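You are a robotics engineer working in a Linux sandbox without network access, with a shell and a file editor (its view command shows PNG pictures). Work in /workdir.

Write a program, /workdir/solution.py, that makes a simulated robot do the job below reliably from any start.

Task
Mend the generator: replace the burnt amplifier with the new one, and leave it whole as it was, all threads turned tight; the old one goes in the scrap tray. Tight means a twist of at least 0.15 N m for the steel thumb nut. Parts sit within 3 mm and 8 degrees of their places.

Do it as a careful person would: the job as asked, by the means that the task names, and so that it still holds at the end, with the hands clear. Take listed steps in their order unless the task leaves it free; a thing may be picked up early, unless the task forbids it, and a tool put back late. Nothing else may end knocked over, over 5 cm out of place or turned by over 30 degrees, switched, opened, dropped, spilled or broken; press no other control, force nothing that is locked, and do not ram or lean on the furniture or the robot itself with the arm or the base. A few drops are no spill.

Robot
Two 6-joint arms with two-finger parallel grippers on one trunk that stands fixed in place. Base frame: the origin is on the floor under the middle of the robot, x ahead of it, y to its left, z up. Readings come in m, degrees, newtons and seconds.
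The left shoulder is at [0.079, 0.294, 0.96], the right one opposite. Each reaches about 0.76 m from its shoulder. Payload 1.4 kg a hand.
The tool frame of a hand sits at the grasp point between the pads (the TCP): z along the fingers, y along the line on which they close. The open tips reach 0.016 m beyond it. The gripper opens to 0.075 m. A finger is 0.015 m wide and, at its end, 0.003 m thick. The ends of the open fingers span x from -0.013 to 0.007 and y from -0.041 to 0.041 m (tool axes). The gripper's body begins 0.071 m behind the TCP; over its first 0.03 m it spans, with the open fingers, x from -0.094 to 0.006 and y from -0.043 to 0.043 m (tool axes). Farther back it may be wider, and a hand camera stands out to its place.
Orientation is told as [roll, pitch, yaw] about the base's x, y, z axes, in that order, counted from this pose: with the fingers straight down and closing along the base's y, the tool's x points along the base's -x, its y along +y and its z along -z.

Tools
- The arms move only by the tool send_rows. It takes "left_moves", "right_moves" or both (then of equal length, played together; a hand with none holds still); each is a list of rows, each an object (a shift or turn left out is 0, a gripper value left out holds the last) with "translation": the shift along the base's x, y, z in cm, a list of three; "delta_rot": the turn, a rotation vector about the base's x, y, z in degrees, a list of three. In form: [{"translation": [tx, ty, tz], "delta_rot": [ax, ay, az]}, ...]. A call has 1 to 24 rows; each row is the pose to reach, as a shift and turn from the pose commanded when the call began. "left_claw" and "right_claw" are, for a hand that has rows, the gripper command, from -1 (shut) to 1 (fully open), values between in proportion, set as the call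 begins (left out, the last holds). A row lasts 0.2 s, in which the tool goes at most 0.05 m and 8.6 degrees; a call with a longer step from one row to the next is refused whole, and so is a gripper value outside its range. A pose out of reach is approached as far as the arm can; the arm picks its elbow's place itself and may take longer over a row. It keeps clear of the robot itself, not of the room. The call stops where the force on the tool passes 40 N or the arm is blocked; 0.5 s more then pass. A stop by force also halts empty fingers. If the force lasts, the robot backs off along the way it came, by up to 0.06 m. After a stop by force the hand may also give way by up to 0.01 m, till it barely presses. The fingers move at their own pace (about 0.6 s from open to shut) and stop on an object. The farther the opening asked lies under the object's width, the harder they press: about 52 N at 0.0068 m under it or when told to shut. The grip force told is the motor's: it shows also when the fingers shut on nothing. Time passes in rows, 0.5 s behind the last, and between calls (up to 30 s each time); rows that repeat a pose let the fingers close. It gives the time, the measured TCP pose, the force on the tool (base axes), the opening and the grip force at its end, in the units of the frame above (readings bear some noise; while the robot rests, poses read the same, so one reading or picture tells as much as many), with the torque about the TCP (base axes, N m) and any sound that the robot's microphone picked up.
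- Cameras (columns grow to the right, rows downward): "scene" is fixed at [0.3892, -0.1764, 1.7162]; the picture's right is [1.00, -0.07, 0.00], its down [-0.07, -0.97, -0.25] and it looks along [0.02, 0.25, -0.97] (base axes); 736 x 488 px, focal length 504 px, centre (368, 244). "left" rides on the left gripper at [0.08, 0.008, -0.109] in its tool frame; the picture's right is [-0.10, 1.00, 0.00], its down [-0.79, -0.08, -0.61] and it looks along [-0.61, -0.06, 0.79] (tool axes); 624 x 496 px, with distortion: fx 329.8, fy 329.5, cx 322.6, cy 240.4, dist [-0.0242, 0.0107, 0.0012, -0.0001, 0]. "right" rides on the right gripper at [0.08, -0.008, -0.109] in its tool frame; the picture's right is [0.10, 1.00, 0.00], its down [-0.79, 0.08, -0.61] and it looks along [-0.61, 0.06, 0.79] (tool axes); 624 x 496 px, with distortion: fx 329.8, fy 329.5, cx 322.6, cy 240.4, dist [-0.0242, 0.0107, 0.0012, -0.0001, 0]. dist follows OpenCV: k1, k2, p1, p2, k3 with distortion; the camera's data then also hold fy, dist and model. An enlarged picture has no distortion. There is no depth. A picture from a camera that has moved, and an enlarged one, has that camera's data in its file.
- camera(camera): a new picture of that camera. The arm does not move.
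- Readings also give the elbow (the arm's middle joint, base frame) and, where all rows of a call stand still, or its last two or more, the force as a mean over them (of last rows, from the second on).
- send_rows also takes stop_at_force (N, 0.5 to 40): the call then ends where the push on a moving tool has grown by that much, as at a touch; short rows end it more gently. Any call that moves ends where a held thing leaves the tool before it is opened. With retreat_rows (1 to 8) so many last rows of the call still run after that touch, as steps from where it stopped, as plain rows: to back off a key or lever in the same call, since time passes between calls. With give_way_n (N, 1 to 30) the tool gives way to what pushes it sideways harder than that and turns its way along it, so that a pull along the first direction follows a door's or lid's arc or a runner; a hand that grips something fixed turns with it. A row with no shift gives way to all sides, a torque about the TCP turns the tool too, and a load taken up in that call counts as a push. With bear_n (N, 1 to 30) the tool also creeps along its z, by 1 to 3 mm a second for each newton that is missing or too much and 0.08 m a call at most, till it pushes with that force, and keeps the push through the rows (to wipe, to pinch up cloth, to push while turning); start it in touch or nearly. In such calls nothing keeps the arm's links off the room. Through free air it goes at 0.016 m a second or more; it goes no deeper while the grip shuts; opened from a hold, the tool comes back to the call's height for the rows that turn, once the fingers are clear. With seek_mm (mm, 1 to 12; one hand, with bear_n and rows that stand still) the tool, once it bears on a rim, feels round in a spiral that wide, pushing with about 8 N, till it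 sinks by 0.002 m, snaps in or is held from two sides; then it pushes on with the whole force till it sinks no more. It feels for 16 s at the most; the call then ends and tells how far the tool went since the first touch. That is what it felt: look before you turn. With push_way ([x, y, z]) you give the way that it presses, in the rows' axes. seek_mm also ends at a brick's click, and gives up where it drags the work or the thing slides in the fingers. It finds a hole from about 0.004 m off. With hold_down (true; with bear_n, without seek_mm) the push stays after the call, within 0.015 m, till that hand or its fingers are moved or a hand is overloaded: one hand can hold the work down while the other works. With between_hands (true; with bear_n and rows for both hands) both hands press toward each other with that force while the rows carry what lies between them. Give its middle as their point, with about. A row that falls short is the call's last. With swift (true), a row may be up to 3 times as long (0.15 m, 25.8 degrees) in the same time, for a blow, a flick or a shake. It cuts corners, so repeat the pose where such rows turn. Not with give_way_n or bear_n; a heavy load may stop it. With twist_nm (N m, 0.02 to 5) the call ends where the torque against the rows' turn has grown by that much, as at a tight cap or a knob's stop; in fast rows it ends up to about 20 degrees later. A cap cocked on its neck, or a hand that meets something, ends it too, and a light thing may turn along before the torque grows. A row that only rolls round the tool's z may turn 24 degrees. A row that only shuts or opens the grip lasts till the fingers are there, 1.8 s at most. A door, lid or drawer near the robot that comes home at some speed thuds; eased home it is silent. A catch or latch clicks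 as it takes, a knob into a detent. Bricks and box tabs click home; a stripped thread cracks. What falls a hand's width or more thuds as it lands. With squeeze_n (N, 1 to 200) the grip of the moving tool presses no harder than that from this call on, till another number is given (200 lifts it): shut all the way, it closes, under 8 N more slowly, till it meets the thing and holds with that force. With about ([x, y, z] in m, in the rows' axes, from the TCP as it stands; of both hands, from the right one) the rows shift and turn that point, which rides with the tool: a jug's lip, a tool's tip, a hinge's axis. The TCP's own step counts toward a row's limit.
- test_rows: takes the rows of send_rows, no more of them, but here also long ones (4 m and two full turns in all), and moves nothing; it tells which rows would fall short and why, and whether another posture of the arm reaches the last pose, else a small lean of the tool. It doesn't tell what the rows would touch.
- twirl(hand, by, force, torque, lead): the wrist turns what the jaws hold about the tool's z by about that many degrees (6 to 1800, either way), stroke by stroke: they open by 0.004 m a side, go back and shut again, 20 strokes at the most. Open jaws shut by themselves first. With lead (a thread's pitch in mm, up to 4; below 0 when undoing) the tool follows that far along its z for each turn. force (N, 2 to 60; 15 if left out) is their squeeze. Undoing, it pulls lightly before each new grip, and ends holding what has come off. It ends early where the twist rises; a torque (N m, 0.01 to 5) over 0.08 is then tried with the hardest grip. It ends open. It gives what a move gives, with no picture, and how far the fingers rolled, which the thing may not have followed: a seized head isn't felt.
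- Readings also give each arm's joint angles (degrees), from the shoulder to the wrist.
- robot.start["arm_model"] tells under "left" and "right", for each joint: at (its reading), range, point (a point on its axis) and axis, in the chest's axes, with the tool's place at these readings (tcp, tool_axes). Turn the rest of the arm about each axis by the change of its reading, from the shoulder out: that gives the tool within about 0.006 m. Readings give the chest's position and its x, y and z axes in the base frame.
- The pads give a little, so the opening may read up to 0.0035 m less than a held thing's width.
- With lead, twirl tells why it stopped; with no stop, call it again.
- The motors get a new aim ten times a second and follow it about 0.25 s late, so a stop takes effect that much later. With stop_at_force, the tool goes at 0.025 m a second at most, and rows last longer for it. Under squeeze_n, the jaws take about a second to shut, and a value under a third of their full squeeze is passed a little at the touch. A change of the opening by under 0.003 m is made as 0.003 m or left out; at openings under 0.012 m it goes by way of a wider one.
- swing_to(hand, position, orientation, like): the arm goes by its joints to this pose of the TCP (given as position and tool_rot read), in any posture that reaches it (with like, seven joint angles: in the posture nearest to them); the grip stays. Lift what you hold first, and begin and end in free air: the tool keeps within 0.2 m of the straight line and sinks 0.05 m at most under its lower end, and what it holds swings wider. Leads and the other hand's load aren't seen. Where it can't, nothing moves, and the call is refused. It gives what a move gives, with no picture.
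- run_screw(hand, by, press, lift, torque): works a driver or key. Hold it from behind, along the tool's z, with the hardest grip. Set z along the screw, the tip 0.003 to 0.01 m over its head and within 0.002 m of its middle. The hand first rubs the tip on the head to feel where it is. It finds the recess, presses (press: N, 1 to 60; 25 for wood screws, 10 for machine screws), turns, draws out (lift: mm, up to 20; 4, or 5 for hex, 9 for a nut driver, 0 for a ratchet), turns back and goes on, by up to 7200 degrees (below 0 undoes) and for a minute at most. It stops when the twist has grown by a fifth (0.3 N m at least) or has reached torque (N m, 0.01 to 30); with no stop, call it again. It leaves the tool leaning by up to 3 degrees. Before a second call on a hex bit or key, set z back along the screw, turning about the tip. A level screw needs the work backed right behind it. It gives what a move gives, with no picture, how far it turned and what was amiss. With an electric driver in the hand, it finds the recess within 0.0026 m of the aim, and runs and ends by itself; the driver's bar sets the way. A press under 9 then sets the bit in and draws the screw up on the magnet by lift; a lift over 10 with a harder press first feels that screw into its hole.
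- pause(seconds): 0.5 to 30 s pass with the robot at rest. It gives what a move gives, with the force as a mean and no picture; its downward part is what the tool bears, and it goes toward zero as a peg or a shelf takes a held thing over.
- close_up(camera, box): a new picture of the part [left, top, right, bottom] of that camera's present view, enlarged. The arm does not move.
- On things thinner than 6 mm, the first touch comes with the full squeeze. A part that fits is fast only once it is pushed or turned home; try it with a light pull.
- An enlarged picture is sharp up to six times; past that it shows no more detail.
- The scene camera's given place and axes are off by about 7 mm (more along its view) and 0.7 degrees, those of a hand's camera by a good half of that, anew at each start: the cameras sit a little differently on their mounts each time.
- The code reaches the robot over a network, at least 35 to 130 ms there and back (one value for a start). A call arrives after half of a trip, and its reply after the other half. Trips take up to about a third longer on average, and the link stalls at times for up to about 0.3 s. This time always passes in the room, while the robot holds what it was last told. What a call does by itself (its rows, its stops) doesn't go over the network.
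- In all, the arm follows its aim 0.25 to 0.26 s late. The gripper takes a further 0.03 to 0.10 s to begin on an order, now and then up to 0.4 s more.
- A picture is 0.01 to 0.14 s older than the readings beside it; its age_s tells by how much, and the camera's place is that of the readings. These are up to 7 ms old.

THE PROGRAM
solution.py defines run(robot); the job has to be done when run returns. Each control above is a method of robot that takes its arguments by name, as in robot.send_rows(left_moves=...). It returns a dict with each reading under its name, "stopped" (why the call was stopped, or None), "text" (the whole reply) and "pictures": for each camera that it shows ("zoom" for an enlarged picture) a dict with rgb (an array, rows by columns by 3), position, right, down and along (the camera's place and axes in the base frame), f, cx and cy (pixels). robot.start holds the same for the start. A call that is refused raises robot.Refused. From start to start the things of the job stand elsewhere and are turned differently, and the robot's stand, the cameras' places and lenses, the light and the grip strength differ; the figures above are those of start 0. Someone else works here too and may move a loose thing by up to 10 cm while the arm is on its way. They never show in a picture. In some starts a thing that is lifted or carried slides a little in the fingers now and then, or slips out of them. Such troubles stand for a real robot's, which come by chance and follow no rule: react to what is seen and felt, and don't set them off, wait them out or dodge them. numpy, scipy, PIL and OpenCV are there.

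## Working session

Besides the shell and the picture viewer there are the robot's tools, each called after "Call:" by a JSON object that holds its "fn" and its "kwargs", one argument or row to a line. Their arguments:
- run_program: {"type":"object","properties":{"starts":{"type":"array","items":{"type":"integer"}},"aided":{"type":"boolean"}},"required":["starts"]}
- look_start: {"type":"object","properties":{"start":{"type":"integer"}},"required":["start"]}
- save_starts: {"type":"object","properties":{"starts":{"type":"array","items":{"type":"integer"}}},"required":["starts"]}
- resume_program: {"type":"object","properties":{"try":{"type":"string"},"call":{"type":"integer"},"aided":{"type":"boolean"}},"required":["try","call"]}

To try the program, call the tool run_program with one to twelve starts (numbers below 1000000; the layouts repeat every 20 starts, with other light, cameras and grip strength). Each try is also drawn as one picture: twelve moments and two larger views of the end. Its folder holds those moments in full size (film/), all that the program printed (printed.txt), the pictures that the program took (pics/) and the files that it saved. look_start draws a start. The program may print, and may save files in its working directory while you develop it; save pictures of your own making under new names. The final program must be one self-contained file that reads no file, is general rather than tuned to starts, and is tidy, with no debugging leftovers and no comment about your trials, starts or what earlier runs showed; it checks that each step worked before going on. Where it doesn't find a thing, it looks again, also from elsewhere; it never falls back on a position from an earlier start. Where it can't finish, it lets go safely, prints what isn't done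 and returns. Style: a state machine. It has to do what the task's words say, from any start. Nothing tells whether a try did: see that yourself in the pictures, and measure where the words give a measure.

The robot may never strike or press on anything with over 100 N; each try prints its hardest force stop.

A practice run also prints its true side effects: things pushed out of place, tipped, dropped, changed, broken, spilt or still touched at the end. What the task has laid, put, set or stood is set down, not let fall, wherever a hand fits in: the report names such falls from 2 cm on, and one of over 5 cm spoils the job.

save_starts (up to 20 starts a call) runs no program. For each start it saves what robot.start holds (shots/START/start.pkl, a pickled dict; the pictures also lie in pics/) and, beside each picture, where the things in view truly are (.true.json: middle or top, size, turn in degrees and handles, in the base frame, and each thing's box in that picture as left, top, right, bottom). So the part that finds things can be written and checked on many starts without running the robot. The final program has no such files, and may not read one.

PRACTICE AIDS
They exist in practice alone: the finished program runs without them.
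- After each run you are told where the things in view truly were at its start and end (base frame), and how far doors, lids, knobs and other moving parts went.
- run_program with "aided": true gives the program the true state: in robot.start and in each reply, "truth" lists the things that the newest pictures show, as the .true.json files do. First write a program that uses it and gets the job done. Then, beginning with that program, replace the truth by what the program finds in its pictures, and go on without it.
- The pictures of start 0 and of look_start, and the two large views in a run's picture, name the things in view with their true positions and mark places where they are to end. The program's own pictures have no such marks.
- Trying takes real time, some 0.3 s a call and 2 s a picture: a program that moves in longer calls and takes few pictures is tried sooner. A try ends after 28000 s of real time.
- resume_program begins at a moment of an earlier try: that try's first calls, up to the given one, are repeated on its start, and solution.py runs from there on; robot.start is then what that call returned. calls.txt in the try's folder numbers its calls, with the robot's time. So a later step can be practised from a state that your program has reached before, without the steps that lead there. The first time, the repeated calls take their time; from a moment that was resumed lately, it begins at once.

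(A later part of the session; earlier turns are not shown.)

```bash
cd /workdir; d=$(ls -d runs/* | tail -1); sed 's/np.float64//g;s/\.0)/)/g;s/[()]//g' $d/log.txt | cut -c1-190
```

```text
look  185 surprise [1.86 2.7  0.16] [ 1.76  0.58 -2.16] at [ 21.09   3.55 153.96] [ 2.05 -0.14 -1.47]
look  234 surprise [-0.91 -2.21 -0.43] [-0.2   0.21 -0.41] at [ -2.82  -3.49 115.  ] [ 0.46  1.28 49.01]
look  234 surprise [-0.59  0.46 -0.03] [0.3  0.12 0.4 ] at [ -1.81   2.95 115.66] [ -0.24   1.15 -48.9 ]
look  187 surprise [ 0.74 -0.09  0.53] [-0.07 -0.21 -0.35] at [-29.48 -29.28  81.63] [-0.18 -0.05 19.57]
  settle 1 [0.76 0.28 0.33] bias [0.7  0.12 0.39]
  settle 2 [ 2.3  -0.23  0.58] bias [ 1.13 -0.87  0.94]
pull     t=28 p=[-32.08 -28.75 101.52] r=[-0.36  0.92 19.87] F=[-0.2, -0.5, -1.7] M=[0.01, -0.04, -0.02] op=0.0205 g=53.0  heard: pop
lay      t=35 p=[-117.79  -79.6    17.97] r=[ 0.01 -0.32 19.87] F=[1.1, -0.8, 0.8] M=[0.04, 0.03, -0.02] op=0.0205 g=52.3 
look  145 surprise [ 0.27  0.86 -0.82] [0.01 0.05 0.13] at [ 29.62 -27.19  79.04] [ 0.12  0.61 20.2 ]
  settle 1 [ 0.39 -0.23  2.58] bias [ 1.44 -1.44  2.56]
  settle 2 [-1.04  1.08 -0.92] bias [0.46 0.47 1.65]
pull     t=55 p=[ 26.3  -28.03 100.43] r=[-0.2   1.41 20.  ] F=[-1.1, -0.1, -1.3] M=[-0.03, -0.06, -0.02] op=0.0205 g=53.2  heard: pop
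lay      t=63 p=[-170.18  -78.77   18.22] r=[-0.06 -0.04 19.9 ] F=[0.4, -0.5, 1.0] M=[0.02, 0.02, -0.03] op=0.0205 g=53.0 
look  184 surprise [ 0.01 -2.07  1.44] [-0.02 -0.16 -0.12] at [-58.15  27.55  82.65] [  0.18  -0.07 -79.81]
  settle 1 [-0.55 -0.83 -0.36] bias [0.03 0.12 1.09]
  settle 0 [ 0.28 -0.11 -0.01] bias [ 0.1  -0.02  1.09]
shut     t=82 p=[-57.79  28.03  58.11] r=[  0.18  -0.13 -80.02] F=[0.8, -0.2, -0.3] M=[-0.13, -0.08, -0.03] op=0.0238 g=26.2 
crack    t=83 p=[-58.23  27.66  58.22] r=[  0.25  -0.38 -77.91] F=[-0.9, 0.5, 0.5] M=[0.19, 0.14, -0.08] op=0.0238 g=26.2 
crack    t=84 p=[-58.31  26.92  57.79] r=[  0.21  -0.17 -74.82] F=[-3.8, 3.0, -0.8] M=[-0.14, -0.13, -0.08] op=0.0238 g=26.0 
crack    t=84 p=[-58.57  27.51  57.98] r=[  0.24  -0.24 -71.91] F=[-1.7, 2.0, -0.3] M=[-0.05, -0.07, -0.06] op=0.0238 g=25.7 
crack    t=85 p=[-58.47  27.75  57.99] r=[  0.33  -0.41 -68.81] F=[-0.7, 1.0, -0.1] M=[0.01, 0.14, -0.03] op=0.0238 g=25.8 
turn     t=89 p=[-58.37  27.16  58.25] r=[-0.33  0.65 99.27] F=[5.0, -1.7, -0.1] M=[-0.05, 0.07, -0.06] op=0.0238 g=26.2 
[[-59, 28, 46], 133.0, 0, [57, 28, 46], -45.0, 0] [[0, 0, 25], -45.0, 0]
pull     t=90 p=[-59.36  26.06  58.56] r=[-0.48  0.91 99.57] F=[2.9, -1.4, -5.0] M=[-0.12, -0.01, 0.01] op=0.0238 g=25.8 
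back     t=96 p=[-58.21  27.61  57.89] r=[  0.01   0.14 -80.03] F=[1.9, -0.4, -0.5] M=[-0.01, 0.03, -0.05] op=0.0418 g=0.1 
shut     t=98 p=[-57.8   28.17  57.98] r=[  0.03   0.05 -80.02] F=[-0.6, 0.0, -1.2] M=[-0.08, -0.14, -0.01] op=0.0238 g=26.2 
turn     t=101 p=[-58.3   26.52  57.63] r=[-0.38  0.43 99.18] F=[-0.3, -0.3, 2.3] M=[-0.01, -0.11, -0.06] op=0.0238 g=26.0 
[[-59, 28, 47], -48.0, 0, [57, 28, 46], -45.0, 0] [[-1, 1, 25], -45.0, 0]
pull     t=103 p=[-59.69  25.83  58.46] r=[-0.54  0.7  99.27] F=[2.5, -2.6, -7.6] M=[-0.15, -0.06, -0.06] op=0.0238 g=26.2 
back     t=109 p=[-58.36  27.91  57.89] r=[  0.09   0.26 -79.83] F=[-1.0, 1.1, 0.2] M=[-0.04, 0.0, -0.05] op=0.0418 g=0.1 
shut     t=111 p=[-57.9   28.14  57.88] r=[  0.12   0.17 -79.82] F=[0.4, 0.7, -0.1] M=[-0.1, -0.11, -0.01] op=0.0238 g=25.6 
turn     t=114 p=[-58.28  25.81  57.94] r=[-0.58  0.39 99.18] F=[5.1, -0.7, -0.3] M=[0.04, 0.16, -0.05] op=0.0238 g=25.9 
[[-59, 28, 47], 130.0, 0, [57, 28, 46], -45.0, 0] [[-1, 0, 25], -45.0, 0]
pull     t=116 p=[-59.35  25.35  58.64] r=[-0.63  0.68 99.37] F=[2.3, -1.8, -6.1] M=[-0.09, 0.03, -0.05] op=0.0238 g=25.3 
back     t=122 p=[-59.29  28.95  57.9 ] r=[  0.07   0.36 -79.83] F=[-0.1, 0.0, -0.7] M=[0.01, 0.02, 0.0] op=0.0418 g=0.1 
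shut     t=123 p=[-58.08  28.44  57.69] r=[  0.11   0.17 -79.93] F=[-1.6, 1.6, -0.3] M=[-0.07, -0.12, -0.03] op=0.0238 g=25.9 
turn     t=127 p=[-58.34  25.62  57.37] r=[-0.32  0.64 99.07] F=[0.4, -0.6, 0.7] M=[-0.13, -0.11, -0.02] op=0.0238 g=26.4 
[[-59, 28, 48], -51.0, 0, [57, 28, 46], -45.0, 0] [[-1, 0, 25], -45.0, 0]
pull     t=128 p=[-59.71  25.13  58.37] r=[-0.46  0.82 99.07] F=[1.6, -1.4, -5.1] M=[-0.08, -0.02, -0.08] op=0.0238 g=26.5 
back     t=134 p=[-59.06  28.74  57.71] r=[  0.17   0.38 -79.83] F=[4.1, -2.2, -1.1] M=[0.03, 0.01, -0.06] op=0.0418 g=0.0 
shut     t=136 p=[-58.21  29.01  57.31] r=[  0.21   0.19 -79.83] F=[1.8, 0.1, -0.3] M=[-0.08, -0.08, -0.04] op=0.0238 g=26.1 
turn     t=140 p=[-58.16  24.74  57.34] r=[-0.53  0.71 98.97] F=[5.2, -0.8, -0.2] M=[-0.08, 0.08, -0.09] op=0.0238 g=26.7 
[[-59, 28, 48], 129.0, 0, [57, 28, 46], -45.0, 0] [[-1, 0, 25], -45.0, 0]
pull     t=141 p=[-59.19  24.34  57.86] r=[-0.69  0.97 99.16] F=[1.3, -1.4, -4.3] M=[-0.15, -0.11, -0.03] op=0.0238 g=26.4 
back     t=147 p=[-57.56  27.98  56.91] r=[  0.19   0.28 -80.03] F=[-2.1, 1.4, -0.5] M=[0.01, 0.01, -0.06] op=0.0418 g=0.0 
shut     t=149 p=[-57.86  28.55  56.91] r=[  0.19   0.28 -79.93] F=[1.6, -0.9, -0.4] M=[0.03, 0.09, 0.0] op=0.0238 g=25.7 
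turn     t=153 p=[-58.43  25.99  56.86] r=[-0.34  0.74 99.17] F=[-0.5, -0.3, -0.8] M=[-0.09, 0.01, -0.07] op=0.0238 g=26.2 
[[-59, 28, 48], -52.0, 0, [57, 28, 46], -45.0, 0] [[-1, 0, 25], -45.0, 0]
pull     t=154 p=[-59.35  25.33  57.77] r=[-0.5   1.01 99.37] F=[1.3, -0.5, -5.5] M=[-0.13, -0.09, -0.06] op=0.0238 g=26.0 
back     t=160 p=[-58.07  27.19  57.29] r=[  0.09   0.26 -79.93] F=[-1.5, 1.0, -1.1] M=[-0.02, -0.03, -0.03] op=0.0418 g=0.1 
shut     t=162 p=[-57.8   27.77  57.59] r=[  0.12   0.16 -79.92] F=[1.7, -1.6, 0.3] M=[-0.03, 0.05, -0.01] op=0.0238 g=25.6 
turn     t=165 p=[-58.5   26.46  57.46] r=[-0.4   0.52 99.37] F=[2.3, 0.4, 0.1] M=[-0.04, -0.06, -0.06] op=0.0238 g=26.3 
[[-59, 28, 49], 127.0, 0, [57, 28, 46], -45.0, 0] [[-1, 0, 25], -45.0, 0]
pull     t=167 p=[-59.58  25.42  58.15] r=[-0.46  0.81 99.57] F=[2.1, -1.6, -5.4] M=[-0.1, -0.08, -0.05] op=0.0238 g=26.0 
back     t=173 p=[-58.51  27.91  57.07] r=[ -0.12   0.32 -79.93] F=[3.4, -2.7, -0.8] M=[0.03, 0.04, 0.01] op=0.0418 g=0.1 
shut     t=174 p=[-57.73  28.13  56.78] r=[ -0.08   0.12 -79.82] F=[0.8, -0.8, 0.9] M=[-0.05, 0.05, 0.01] op=0.0238 g=26.2 
turn     t=178 p=[-58.09  26.05  57.26] r=[-0.24  0.75 99.47] F=[4.8, -1.2, 0.7] M=[0.01, 0.17, -0.08] op=0.0238 g=25.6 
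[[-59, 28, 49], -53.0, 0, [57, 28, 46], -45.0, 0] [[-1, 1, 25], -45.0, 0]
pull     t=179 p=[-59.51  25.49  57.78] r=[-0.4   1.03 99.46] F=[2.8, -2.2, -5.5] M=[-0.06, 0.04, -0.09] op=0.0238 g=25.7 
back     t=185 p=[-57.33  28.26  57.88] r=[  0.02   0.14 -79.72] F=[0.0, -0.2, -0.7] M=[-0.02, 0.0, 0.03] op=0.0418 g=0.1 
shut     t=187 p=[-57.59  28.21  57.88] r=[  0.09   0.26 -79.83] F=[0.9, 0.2, 0.7] M=[0.01, -0.01, -0.06] op=0.0238 g=26.8 
turn     t=190 p=[-58.42  26.12  57.76] r=[-0.2   0.56 99.37] F=[-0.8, 0.0, 0.4] M=[-0.02, -0.08, -0.08] op=0.0238 g=26.0 
[[-59, 28, 50], 126.0, 0, [57, 28, 46], -45.0, 0] [[-1, 1, 25], -45.0, 0]
pull     t=192 p=[-59.34  25.61  58.47] r=[-0.36  0.83 99.57] F=[1.0, -2.2, -5.3] M=[-0.13, -0.09, -0.03] op=0.0238 g=26.3 
back     t=198 p=[-58.37  28.47  58.06] r=[ -0.15   0.42 -80.03] F=[0.7, -0.9, -0.2] M=[0.02, 0.04, 0.02] op=0.0418 g=0.0 
shut     t=200 p=[-58.09  28.48  57.96] r=[ -0.13   0.32 -80.03] F=[1.6, -0.9, 1.0] M=[0.12, 0.19, -0.04] op=0.0238 g=26.2 
turn     t=203 p=[-58.28  25.84  58.06] r=[-0.42  0.64 98.77] F=[1.6, 0.5, 1.1] M=[-0.2, -0.23, -0.08] op=0.0238 g=31.5 
[[-59, 28, 50], -55.0, 0, [57, 28, 46], -45.0, 0] [[-1, 1, 25], -45.0, 0]
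pull     t=205 p=[-59.3   25.56  58.95] r=[-0.58  0.9  99.17] F=[2.3, -1.6, -5.0] M=[-0.21, -0.07, -0.05] op=0.0238 g=31.7 
back     t=211 p=[-57.52  27.65  58.08] r=[  0.     0.24 -79.82] F=[1.3, 0.3, -0.6] M=[0.03, 0.0, -0.03] op=0.0418 g=0.0 
shut     t=212 p=[-57.65  28.03  58.17] r=[ -0.1    0.22 -79.83] F=[2.4, -2.2, 0.1] M=[0.0, 0.03, -0.03] op=0.0238 g=26.2 
turn     t=216 p=[-58.05  25.9   58.07] r=[-0.2   0.56 99.17] F=[4.8, -0.7, -0.7] M=[-0.09, 0.17, -0.09] op=0.0238 g=26.3 
[[-59, 28, 50], 125.0, 0, [57, 28, 46], -45.0, 0] [[-1, 1, 25], -45.0, 0]
pull     t=217 p=[-59.83  26.11  58.87] r=[-0.36  0.83 99.57] F=[2.4, -2.7, -6.1] M=[-0.07, 0.09, -0.05] op=0.0238 g=25.9 
back     t=224 p=[-59.99  27.82  58.29] r=[ -0.01   0.24 -79.83] F=[0.8, -0.1, -0.1] M=[-0.01, -0.03, 0.04] op=0.0418 g=0.1 
shut     t=225 p=[-57.78  28.03  58.41] r=[  0.1   -0.25 -79.91] F=[1.5, 0.4, -0.6] M=[-0.06, 0.01, -0.01] op=0.0238 g=26.4 
turn     t=229 p=[-58.45  25.97  58.04] r=[-0.42  0.63 99.17] F=[3.1, -1.8, -0.1] M=[-0.04, -0.1, -0.09] op=0.0238 g=26.5 
[[-59, 28, 51], -56.0, 0, [57, 28, 46], -45.0, 0] [[-1, 1, 25], -45.0, 0]
pull     t=230 p=[-59.42  25.52  59.16] r=[-0.58  0.89 99.47] F=[4.2, -1.6, -7.5] M=[-0.08, -0.03, -0.05] op=0.0238 g=26.4 
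back     t=236 p=[-58.2   28.16  56.9 ] r=[  0.07   0.36 -79.93] F=[-1.7, 1.3, 0.3] M=[-0.04, -0.01, -0.01] op=0.0418 g=0.0 
shut     t=238 p=[-57.87  28.53  57.09] r=[  0.09   0.26 -79.93] F=[1.6, -0.8, 0.4] M=[0.03, 0.02, 0.01] op=0.0238 g=26.0 
turn     t=241 p=[-58.53  27.77  56.98] r=[ 0.22  0.48 98.08] F=[2.9, 0.0, 0.3] M=[-0.08, -0.04, -0.3] op=0.0238 g=26.0 
[[-59, 28, 51], 82.0, 0, [57, 28, 46], -45.0, 0] [[-1, 0, 25], -45.0, 0]
pull     t=243 p=[-60.43  26.5   64.99] r=[ 0.03  0.92 99.27] F=[-0.1, 0.1, -1.2] M=[0.04, -0.03, -0.05] op=0.0238 g=31.7 
back     t=249 p=[-58.03  27.84  58.57] r=[  0.02   0.14 -79.82] F=[-1.2, 1.6, 0.0] M=[-0.08, -0.02, -0.04] op=0.0418 g=0.2 
shut     t=254 p=[-52.71  29.16  58.92] r=[  0.29  -1.12 -79.98] F=[0.2, 1.3, -1.6] M=[-0.05, 0.05, -0.02] op=0.0184 g=26.2 
turn     t=258 p=[-62.53  24.73  60.13] r=[-0.3   1.57 98.85] F=[3.9, -0.4, 1.6] M=[-0.08, 0.02, -0.05] op=0.014 g=30.2 
[[-65, 34, 53], -126.0, 87, [57, 28, 46], -45.0, 0] [[-1, 0, 25], -45.0, 0]
pull     t=259 p=[-63.75  24.88  60.83] r=[-0.45  1.74 99.35] F=[1.1, -0.2, -6.1] M=[-0.1, 0.02, 0.0] op=0.014 g=29.9 
back     t=266 p=[-58.29  28.23  57.97] r=[  0.04   0.46 -80.03] F=[-1.9, 1.5, -0.4] M=[-0.01, 0.0, -0.05] op=0.0421 g=0.1 
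look  118 surprise [0.76 1.98 0.49] [-0.19  0.11 -0.04] at [-57.82  31.01 111.72] [-0.06 -0.33 20.64]
lay      t=281 p=[-120.59  -30.89   20.78] r=[-0.11  0.21 19.95] F=[0.2, 0.5, 1.6] M=[-0.05, -0.1, 0.01] op=0.0421 g=0.1 
look  143 surprise [-0.23  0.21 -1.09] [ 0.24  0.05 -0.04] at [56.28 27.17 75.8 ] [ -0.26   0.7  -79.91]
  settle 1 [-1.07  0.21 -0.68] bias [ 2.34 -1.52  2.38]
  settle 0 [-0.37  0.47 -0.78] bias [ 2.39 -1.23  2.14]
shut     t=300 p=[58.35 27.81 58.77] r=[ -0.19   0.26 -80.  ] F=[-2.9, 2.3, 0.1] M=[0.03, -0.04, 0.01] op=0.0238 g=25.3 
crack    t=301 p=[58.06 27.85 58.86] r=[ -0.18   0.18 -77.7 ] F=[-2.1, 2.8, 0.6] M=[0.02, 0.03, -0.05] op=0.0238 g=31.8 
crack    t=302 p=[57.87 28.22 59.05] r=[ -0.19   0.19 -75.2 ] F=[-2.7, 2.7, -0.2] M=[0.07, 0.1, -0.03] op=0.0238 g=31.5 
crack    t=303 p=[58.2  27.96 59.05] r=[ -0.04   0.01 -71.8 ] F=[1.1, 0.5, -0.6] M=[-0.01, 0.04, -0.09] op=0.0238 g=31.6 
crack    t=303 p=[57.58 28.18 58.73] r=[ -0.05   0.02 -68.9 ] F=[-4.0, 4.7, 0.8] M=[-0.01, 0.17, -0.1] op=0.0238 g=30.9 
turn     t=307 p=[57.75 29.38 58.53] r=[ 0.15  0.45 99.1 ] F=[-1.1, 1.3, 0.1] M=[-0.23, -0.2, -0.06] op=0.0238 g=31.1 
[[-66, 36, 52], -130.0, 90, [57, 28, 46], 133.0, 0] [[-1, 0, 25], -45.0, 0]
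pull     t=308 p=[56.5  29.52 59.36] r=[ 0.11  0.64 99.29] F=[0.1, 1.0, -3.3] M=[-0.17, -0.16, -0.04] op=0.0238 g=31.5 
back     t=314 p=[58.25 28.44 55.68] r=[  0.08   0.42 -80.01] F=[3.2, -2.3, 1.5] M=[0.05, 0.01, -0.02] op=0.0418 g=0.1 
shut     t=316 p=[58.4  28.56 56.19] r=[  0.1    0.32 -79.91] F=[3.3, -2.2, 0.3] M=[0.09, 0.03, 0.04] op=0.0238 g=25.8 
turn     t=319 p=[57.89 28.38 56.25] r=[ 0.11  0.64 99.19] F=[5.6, -2.1, -0.5] M=[-0.11, -0.21, -0.03] op=0.0238 g=25.1 
[[-66, 37, 51], -132.0, 90, [57, 28, 47], -48.0, 0] [[-1, 0, 25], -45.0, 0]
pull     t=321 p=[56.63 28.67 57.16] r=[-0.03  0.81 99.59] F=[3.9, -0.9, -2.8] M=[-0.12, -0.04, -0.05] op=0.0238 g=26.0 
STOPPED stopped in row 8 left hand: the force on the tool passed its limit at 40 N the readings are from after the stop; the commanded pose is now the measured one
back     t=331 p=[60.79 27.92 62.24] r=[ -0.19   0.24 -79.7 ] F=[-4.1, 2.2, -0.3] M=[-0.01, 0.0, -0.01] op=0.0418 g=0.0  stops so far: 1, the hardest at 40 N
shut     t=333 p=[58.89 27.73 62.33] r=[ -0.39   0.71 -79.61] F=[-1.9, 1.7, 0.0] M=[-0.03, -0.06, 0.02] op=0.0238 g=26.1  stops so far: 1, the hardest at 40 N
turn     t=337 p=[58.24 28.65 62.24] r=[ 0.39  0.28 99.6 ] F=[-1.3, 1.8, 2.2] M=[-0.11, -0.17, -0.09] op=0.0238 g=26.3  stops so far: 1, the hardest at 40 N
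[[-66, 37, 52], -132.0, 90, [57, 28, 47], 131.0, 0] [[-1, 0, 25], -45.0, 0]
pull     t=338 p=[56.91 28.44 63.17] r=[ 0.33  0.56 99.8 ] F=[-3.4, 0.6, -4.2] M=[-0.12, -0.12, -0.05] op=0.0238 g=26.2  stops so far: 1, the hardest at 40 N
back     t=344 p=[58.51 28.92 57.08] r=[ -0.04   0.48 -79.71] F=[1.2, -0.7, -0.2] M=[-0.01, -0.04, -0.01] op=0.0418 g=0.0  stops so far: 1, the hardest at 40 N
shut     t=346 p=[58.13 29.99 56.98] r=[ -0.04   0.48 -79.51] F=[-0.5, 0.2, -0.2] M=[0.01, -0.14, 0.03] op=0.0238 g=31.5  stops so far: 1, the hardest at 40 N
turn     t=349 p=[58.33 28.19 57.52] r=[-0.16  0.47 99.7 ] F=[6.7, -2.4, 1.6] M=[0.01, 0.16, -0.08] op=0.0238 g=31.2  stops so far: 1, the hardest at 40 N
[[-65, 38, 52], -133.0, 90, [57, 28, 48], -50.0, 0] [[-1, 0, 25], -45.0, 0]
pull     t=351 p=[56.9  27.66 58.03] r=[-0.22  0.76 99.89] F=[1.7, -0.5, -3.2] M=[-0.11, -0.04, -0.05] op=0.0238 g=31.5  stops so far: 1, the hardest at 40 N
back     t=357 p=[58.75 27.78 57.55] r=[ -0.16   0.56 -79.61] F=[-0.2, 0.6, -0.1] M=[0.04, 0.0, -0.01] op=0.0418 g=0.1  stops so far: 1, the hardest at 40 N
shut     t=359 p=[58.82 27.74 57.65] r=[ -0.13   0.46 -79.61] F=[1.3, -0.6, 0.2] M=[0.0, 0.08, -0.02] op=0.0238 g=26.1  stops so far: 1, the hardest at 40 N
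turn     t=362 p=[58.53 27.75 57.94] r=[ 0.45  0.49 99.4 ] F=[6.4, -1.7, 0.0] M=[-0.13, -0.07, -0.05] op=0.0238 g=26.1  stops so far: 1, the hardest at 40 N
[[-64, 39, 52], -134.0, 90, [57, 28, 48], 130.0, 0] [[-1, 0, 25], -45.0, 0]
pull     t=364 p=[57.   27.73 58.17] r=[ 0.27  0.86 99.79] F=[-1.5, 0.4, -4.3] M=[-0.08, -0.15, -0.03] op=0.0238 g=26.8  stops so far: 1, the hardest at 40 N
back     t=370 p=[58.62 28.79 56.08] r=[  0.04   0.6  -79.71] F=[1.3, -0.8, -0.6] M=[0.0, -0.01, 0.0] op=0.0418 g=0.0  stops so far: 1, the hardest at 40 N
shut     t=371 p=[57.85 30.   55.98] r=[ -0.16   0.56 -79.51] F=[-0.7, 0.1, 0.7] M=[0.09, 0.07, 0.04] op=0.0238 g=31.2  stops so far: 1, the hardest at 40 N
turn     t=375 p=[58.18 27.68 56.92] r=[-0.08  0.59 99.5 ] F=[3.8, -0.3, 0.6] M=[-0.21, -0.21, -0.08] op=0.0238 g=31.2  stops so far: 1, the hardest at 40 N
[[-65, 40, 52], -135.0, 90, [57, 28, 48], -51.0, 0] [[-1, 0, 25], -45.0, 0]
pull     t=376 p=[56.77 27.52 57.45] r=[-0.15  0.88 99.69] F=[-0.2, -0.2, -2.3] M=[-0.16, -0.17, -0.07] op=0.0238 g=30.8  stops so far: 1, the hardest at 40 N
back     t=383 p=[57.06 26.42 55.57] r=[ -0.15   0.55 -79.61] F=[-1.1, 0.0, 0.3] M=[-0.03, -0.02, -0.01] op=0.0418 g=0.2  stops so far: 1, the hardest at 40 N
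shut     t=384 p=[58.14 28.59 56.19] r=[ -0.09   0.26 -79.5 ] F=[-2.2, 2.2, -0.7] M=[-0.09, -0.05, 0.01] op=0.0238 g=26.0  stops so far: 1, the hardest at 40 N
turn     t=388 p=[57.84 29.86 56.66] r=[  0.49   0.29 100.  ] F=[7.6, -2.0, 0.6] M=[0.05, 0.14, -0.09] op=0.0238 g=26.3  stops so far: 1, the hardest at 40 N
[[-65, 40, 52], -135.0, 90, [57, 28, 49], 130.0, 0] [[-1, 0, 25], -45.0, 0]
pull     t=389 p=[56.19 28.93 56.88] r=[  0.38   0.78 100.19] F=[-1.1, 0.3, -3.3] M=[-0.08, -0.04, -0.06] op=0.0238 g=25.5  stops so far: 1, the hardest at 40 N
back     t=395 p=[57.17 28.58 59.76] r=[ -0.3    0.73 -79.52] F=[-2.1, 2.1, -0.3] M=[-0.01, -0.02, -0.03] op=0.0418 g=0.0  stops so far: 1, the hardest at 40 N
shut     t=397 p=[58.8  28.9  59.86] r=[ -0.21   0.34 -79.61] F=[3.3, -1.1, 1.0] M=[0.02, 0.07, -0.02] op=0.0238 g=26.3  stops so far: 1, the hardest at 40 N
turn     t=401 p=[57.99 28.13 59.52] r=[-0.08  0.58 99.7 ] F=[0.7, 0.1, 0.7] M=[-0.05, -0.02, -0.06] op=0.0238 g=26.3  stops so far: 1, the hardest at 40 N
[[-64, 40, 52], -136.0, 90, [57, 28, 49], -51.0, 0] [[-1, 0, 25], -45.0, 0]
pull     t=402 p=[57.07 27.63 60.53] r=[-0.13  0.78 99.69] F=[0.2, 0.0, -6.5] M=[-0.1, 0.02, -0.07] op=0.0238 g=25.7  stops so far: 1, the hardest at 40 N
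back     t=408 p=[57.   27.9  57.56] r=[ -0.2    0.75 -79.52] F=[-2.8, 1.5, -0.7] M=[0.01, 0.0, -0.01] op=0.0418 g=0.1  stops so far: 1, the hardest at 40 N
shut     t=410 p=[58.63 28.1  58.06] r=[ -0.11   0.36 -79.6 ] F=[2.5, -2.0, 1.3] M=[-0.07, 0.03, 0.03] op=0.0238 g=26.1  stops so far: 1, the hardest at 40 N
turn     t=414 p=[58.11 27.28 57.92] r=[ 0.03  0.5  99.9 ] F=[-0.8, 0.0, 0.5] M=[-0.1, 0.01, -0.09] op=0.0238 g=26.3  stops so far: 1, the hardest at 40 N
[[-64, 42, 52], -137.0, 90, [57, 28, 50], 129.0, 0] [[-1, 0, 25], -45.0, 0]
pull     t=415 p=[56.86 27.42 58.85] r=[-0.13  0.77 99.99] F=[-0.8, 0.0, -4.0] M=[-0.11, -0.04, -0.04] op=0.0238 g=26.3  stops so far: 1, the hardest at 40 N
back     t=421 p=[58.19 29.24 56.17] r=[ -0.08   0.68 -79.71] F=[3.4, -2.2, 0.4] M=[0.0, 0.02, 0.02] op=0.0418 g=0.1  stops so far: 1, the hardest at 40 N
shut     t=423 p=[58.13 29.02 56.26] r=[ -0.2    0.76 -79.62] F=[-0.8, 1.0, 0.6] M=[0.0, -0.06, -0.01] op=0.0238 g=26.2  stops so far: 1, the hardest at 40 N
turn     t=426 p=[58.26 26.46 56.43] r=[ 0.1   0.72 99.69] F=[-0.7, 0.5, -0.3] M=[-0.04, 0.0, -0.07] op=0.0238 g=25.7  stops so far: 1, the hardest at 40 N
[[-64, 42, 52], -137.0, 90, [57, 28, 50], -51.0, 0] [[-1, 0, 25], -45.0, 0]
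pull     t=428 p=[56.84 27.43 57.45] r=[-0.07  0.99 99.99] F=[-1.6, 0.9, -4.1] M=[-0.1, 0.0, -0.05] op=0.0238 g=26.1  stops so far: 1, the hardest at 40 N
back     t=434 p=[58.2  27.68 57.14] r=[ -0.3    0.73 -79.72] F=[-1.9, 1.8, -0.9] M=[0.0, -0.01, 0.0] op=0.0418 g=0.1  stops so far: 1, the hardest at 40 N
shut     t=436 p=[58.38 28.53 57.66] r=[ -0.3    0.73 -79.62] F=[-1.0, 0.2, -0.2] M=[0.05, 0.03, 0.0] op=0.0238 g=25.8  stops so far: 1, the hardest at 40 N
turn     t=439 p=[58.23 27.91 58.02] r=[ 0.1   0.74 99.3 ] F=[4.5, -1.4, 0.6] M=[-0.17, -0.15, -0.07] op=0.0238 g=25.6  stops so far: 1, the hardest at 40 N
[[-64, 42, 52], -138.0, 90, [57, 28, 50], 129.0, 0] [[-1, 0, 25], -45.0, 0]
pull     t=441 p=[56.87 28.18 58.76] r=[-0.07  1.   99.59] F=[2.1, -1.2, -2.2] M=[-0.15, -0.12, -0.05] op=0.0238 g=25.5  stops so far: 1, the hardest at 40 N
back     t=447 p=[59.91 29.23 57.86] r=[ -0.21   0.34 -79.5 ] F=[2.3, -2.1, 0.3] M=[0.05, 0.01, -0.02] op=0.0418 g=0.0  stops so far: 1, the hardest at 40 N
shut     t=448 p=[58.28 29.   56.66] r=[ -0.28   0.63 -79.52] F=[0.1, 0.6, 0.2] M=[-0.01, -0.07, 0.02] op=0.0238 g=31.6  stops so far: 1, the hardest at 40 N
turn     t=452 p=[58.14 27.73 57.25] r=[  0.28   0.34 100.  ] F=[5.8, -2.9, -0.9] M=[0.03, 0.15, -0.03] op=0.0238 g=32.2  stops so far: 1, the hardest at 40 N
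[[-63, 42, 52], -138.0, 90, [57, 28, 51], -51.0, 0] [[-1, 0, 25], -45.0, 0]
pull     t=453 p=[56.79 27.23 57.86] r=[  0.19   0.73 100.09] F=[0.3, 0.0, -2.0] M=[-0.05, 0.1, -0.03] op=0.0238 g=31.8  stops so far: 1, the hardest at 40 N
back     t=460 p=[57.08 26.68 57.35] r=[ -0.4    0.7  -79.52] F=[-0.9, 1.8, -0.4] M=[0.01, 0.01, 0.0] op=0.0418 g=0.0  stops so far: 1, the hardest at 40 N
shut     t=461 p=[58.08 27.11 57.26] r=[ -0.21   0.33 -79.61] F=[0.6, 0.3, 0.3] M=[0.01, 0.03, 0.0] op=0.0238 g=25.8  stops so far: 1, the hardest at 40 N
turn     t=465 p=[62.87 26.46 62.95] r=[ 0.39 -0.66 99.73] F=[2.1, -0.5, 2.5] M=[-0.02, -0.02, -0.07] op=0.0238 g=26.7  stops so far: 1, the hardest at 40 N
[[-62, 42, 52], -140.0, 90, [62, 24, 57], 129.0, 0] [[-1, 0, 25], -45.0, 0]
pull     t=466 p=[55.26 24.   64.35] r=[-0.32  1.24 99.78] F=[0.9, -0.3, -1.3] M=[-0.02, 0.01, 0.0] op=0.0238 g=25.5  stops so far: 1, the hardest at 40 N
back     t=472 p=[57.95 28.54 58.18] r=[ -0.16   0.55 -79.51] F=[2.2, -1.2, 0.1] M=[-0.01, 0.01, 0.01] op=0.0418 g=0.0  stops so far: 1, the hardest at 40 N
shut     t=478 p=[52.56 27.42 58.83] r=[ -0.45   1.82 -79.34] F=[1.2, -0.6, 0.4] M=[0.0, -0.03, 0.01] op=0.0184 g=26.0  stops so far: 1, the hardest at 40 N
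turn     t=481 p=[64.75 26.37 58.86] r=[ 0.72 -0.79 99.53] F=[1.8, -1.9, 1.4] M=[0.13, -0.02, -0.01] op=0.0184 g=30.5  stops so far: 1, the hardest at 40 N
[[-62, 42, 52], -140.0, 90, [66, 24, 52], -123.0, 88] [[-1, 1, 25], -45.0, 0]
pull     t=483 p=[63.42 26.01 59.48] r=[ 0.66 -0.5  99.72] F=[-0.4, -0.8, -6.8] M=[-0.05, -0.06, -0.02] op=0.0184 g=30.8  stops so far: 1, the hardest at 40 N
back     t=489 p=[57.56 27.21 57.75] r=[ -0.33   0.41 -79.5 ] F=[-2.7, 0.7, -0.4] M=[0.04, -0.03, 0.0] op=0.0421 g=0.0  stops so far: 1, the hardest at 40 N
look  62 surprise [-0.96  0.98  0.5 ] [-0.12 -0.15  0.9 ] at [ 59.11  31.45 116.94] [-0.1  -0.85 21.9 ]
lay      t=505 p=[-168.76  -30.81   20.08] r=[ 0.04 -0.32 20.11] F=[0.8, -0.8, -0.1] M=[-0.01, 0.01, -0.04] op=0.0421 g=0.0  stops so far: 1, the hardest at 40 N
look  96 surprise [-0.26 -1.5   0.44] [ 0.26 -0.1  -0.23] at [ 1.6  11.59 84.16] [ 0.13 -0.34  0.06]
  settle 1 [-1.56  0.42 -2.74] bias [0.43 0.82 1.55]
  settle 2 [-0.06 -0.72 -0.74] bias [0.22 0.43 0.82]
cover    t=523 p=[-0.2  11.88 58.69] r=[-0.37 -0.16  0.36] F=[0.0, 0.1, 0.4] M=[-0.05, -0.02, 0.03] op=0.0468 g=52.3  stops so far: 1, the hardest at 40 N
lift     t=526 p=[-2.49 11.24 96.39] r=[-0.73  0.93  0.38] F=[0.7, -0.5, -1.6] M=[-0.07, -0.01, 0.0] op=0.0468 g=52.6  stops so far: 1, the hardest at 40 N
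[[-3, 0, 82], -45.0, 1]
```

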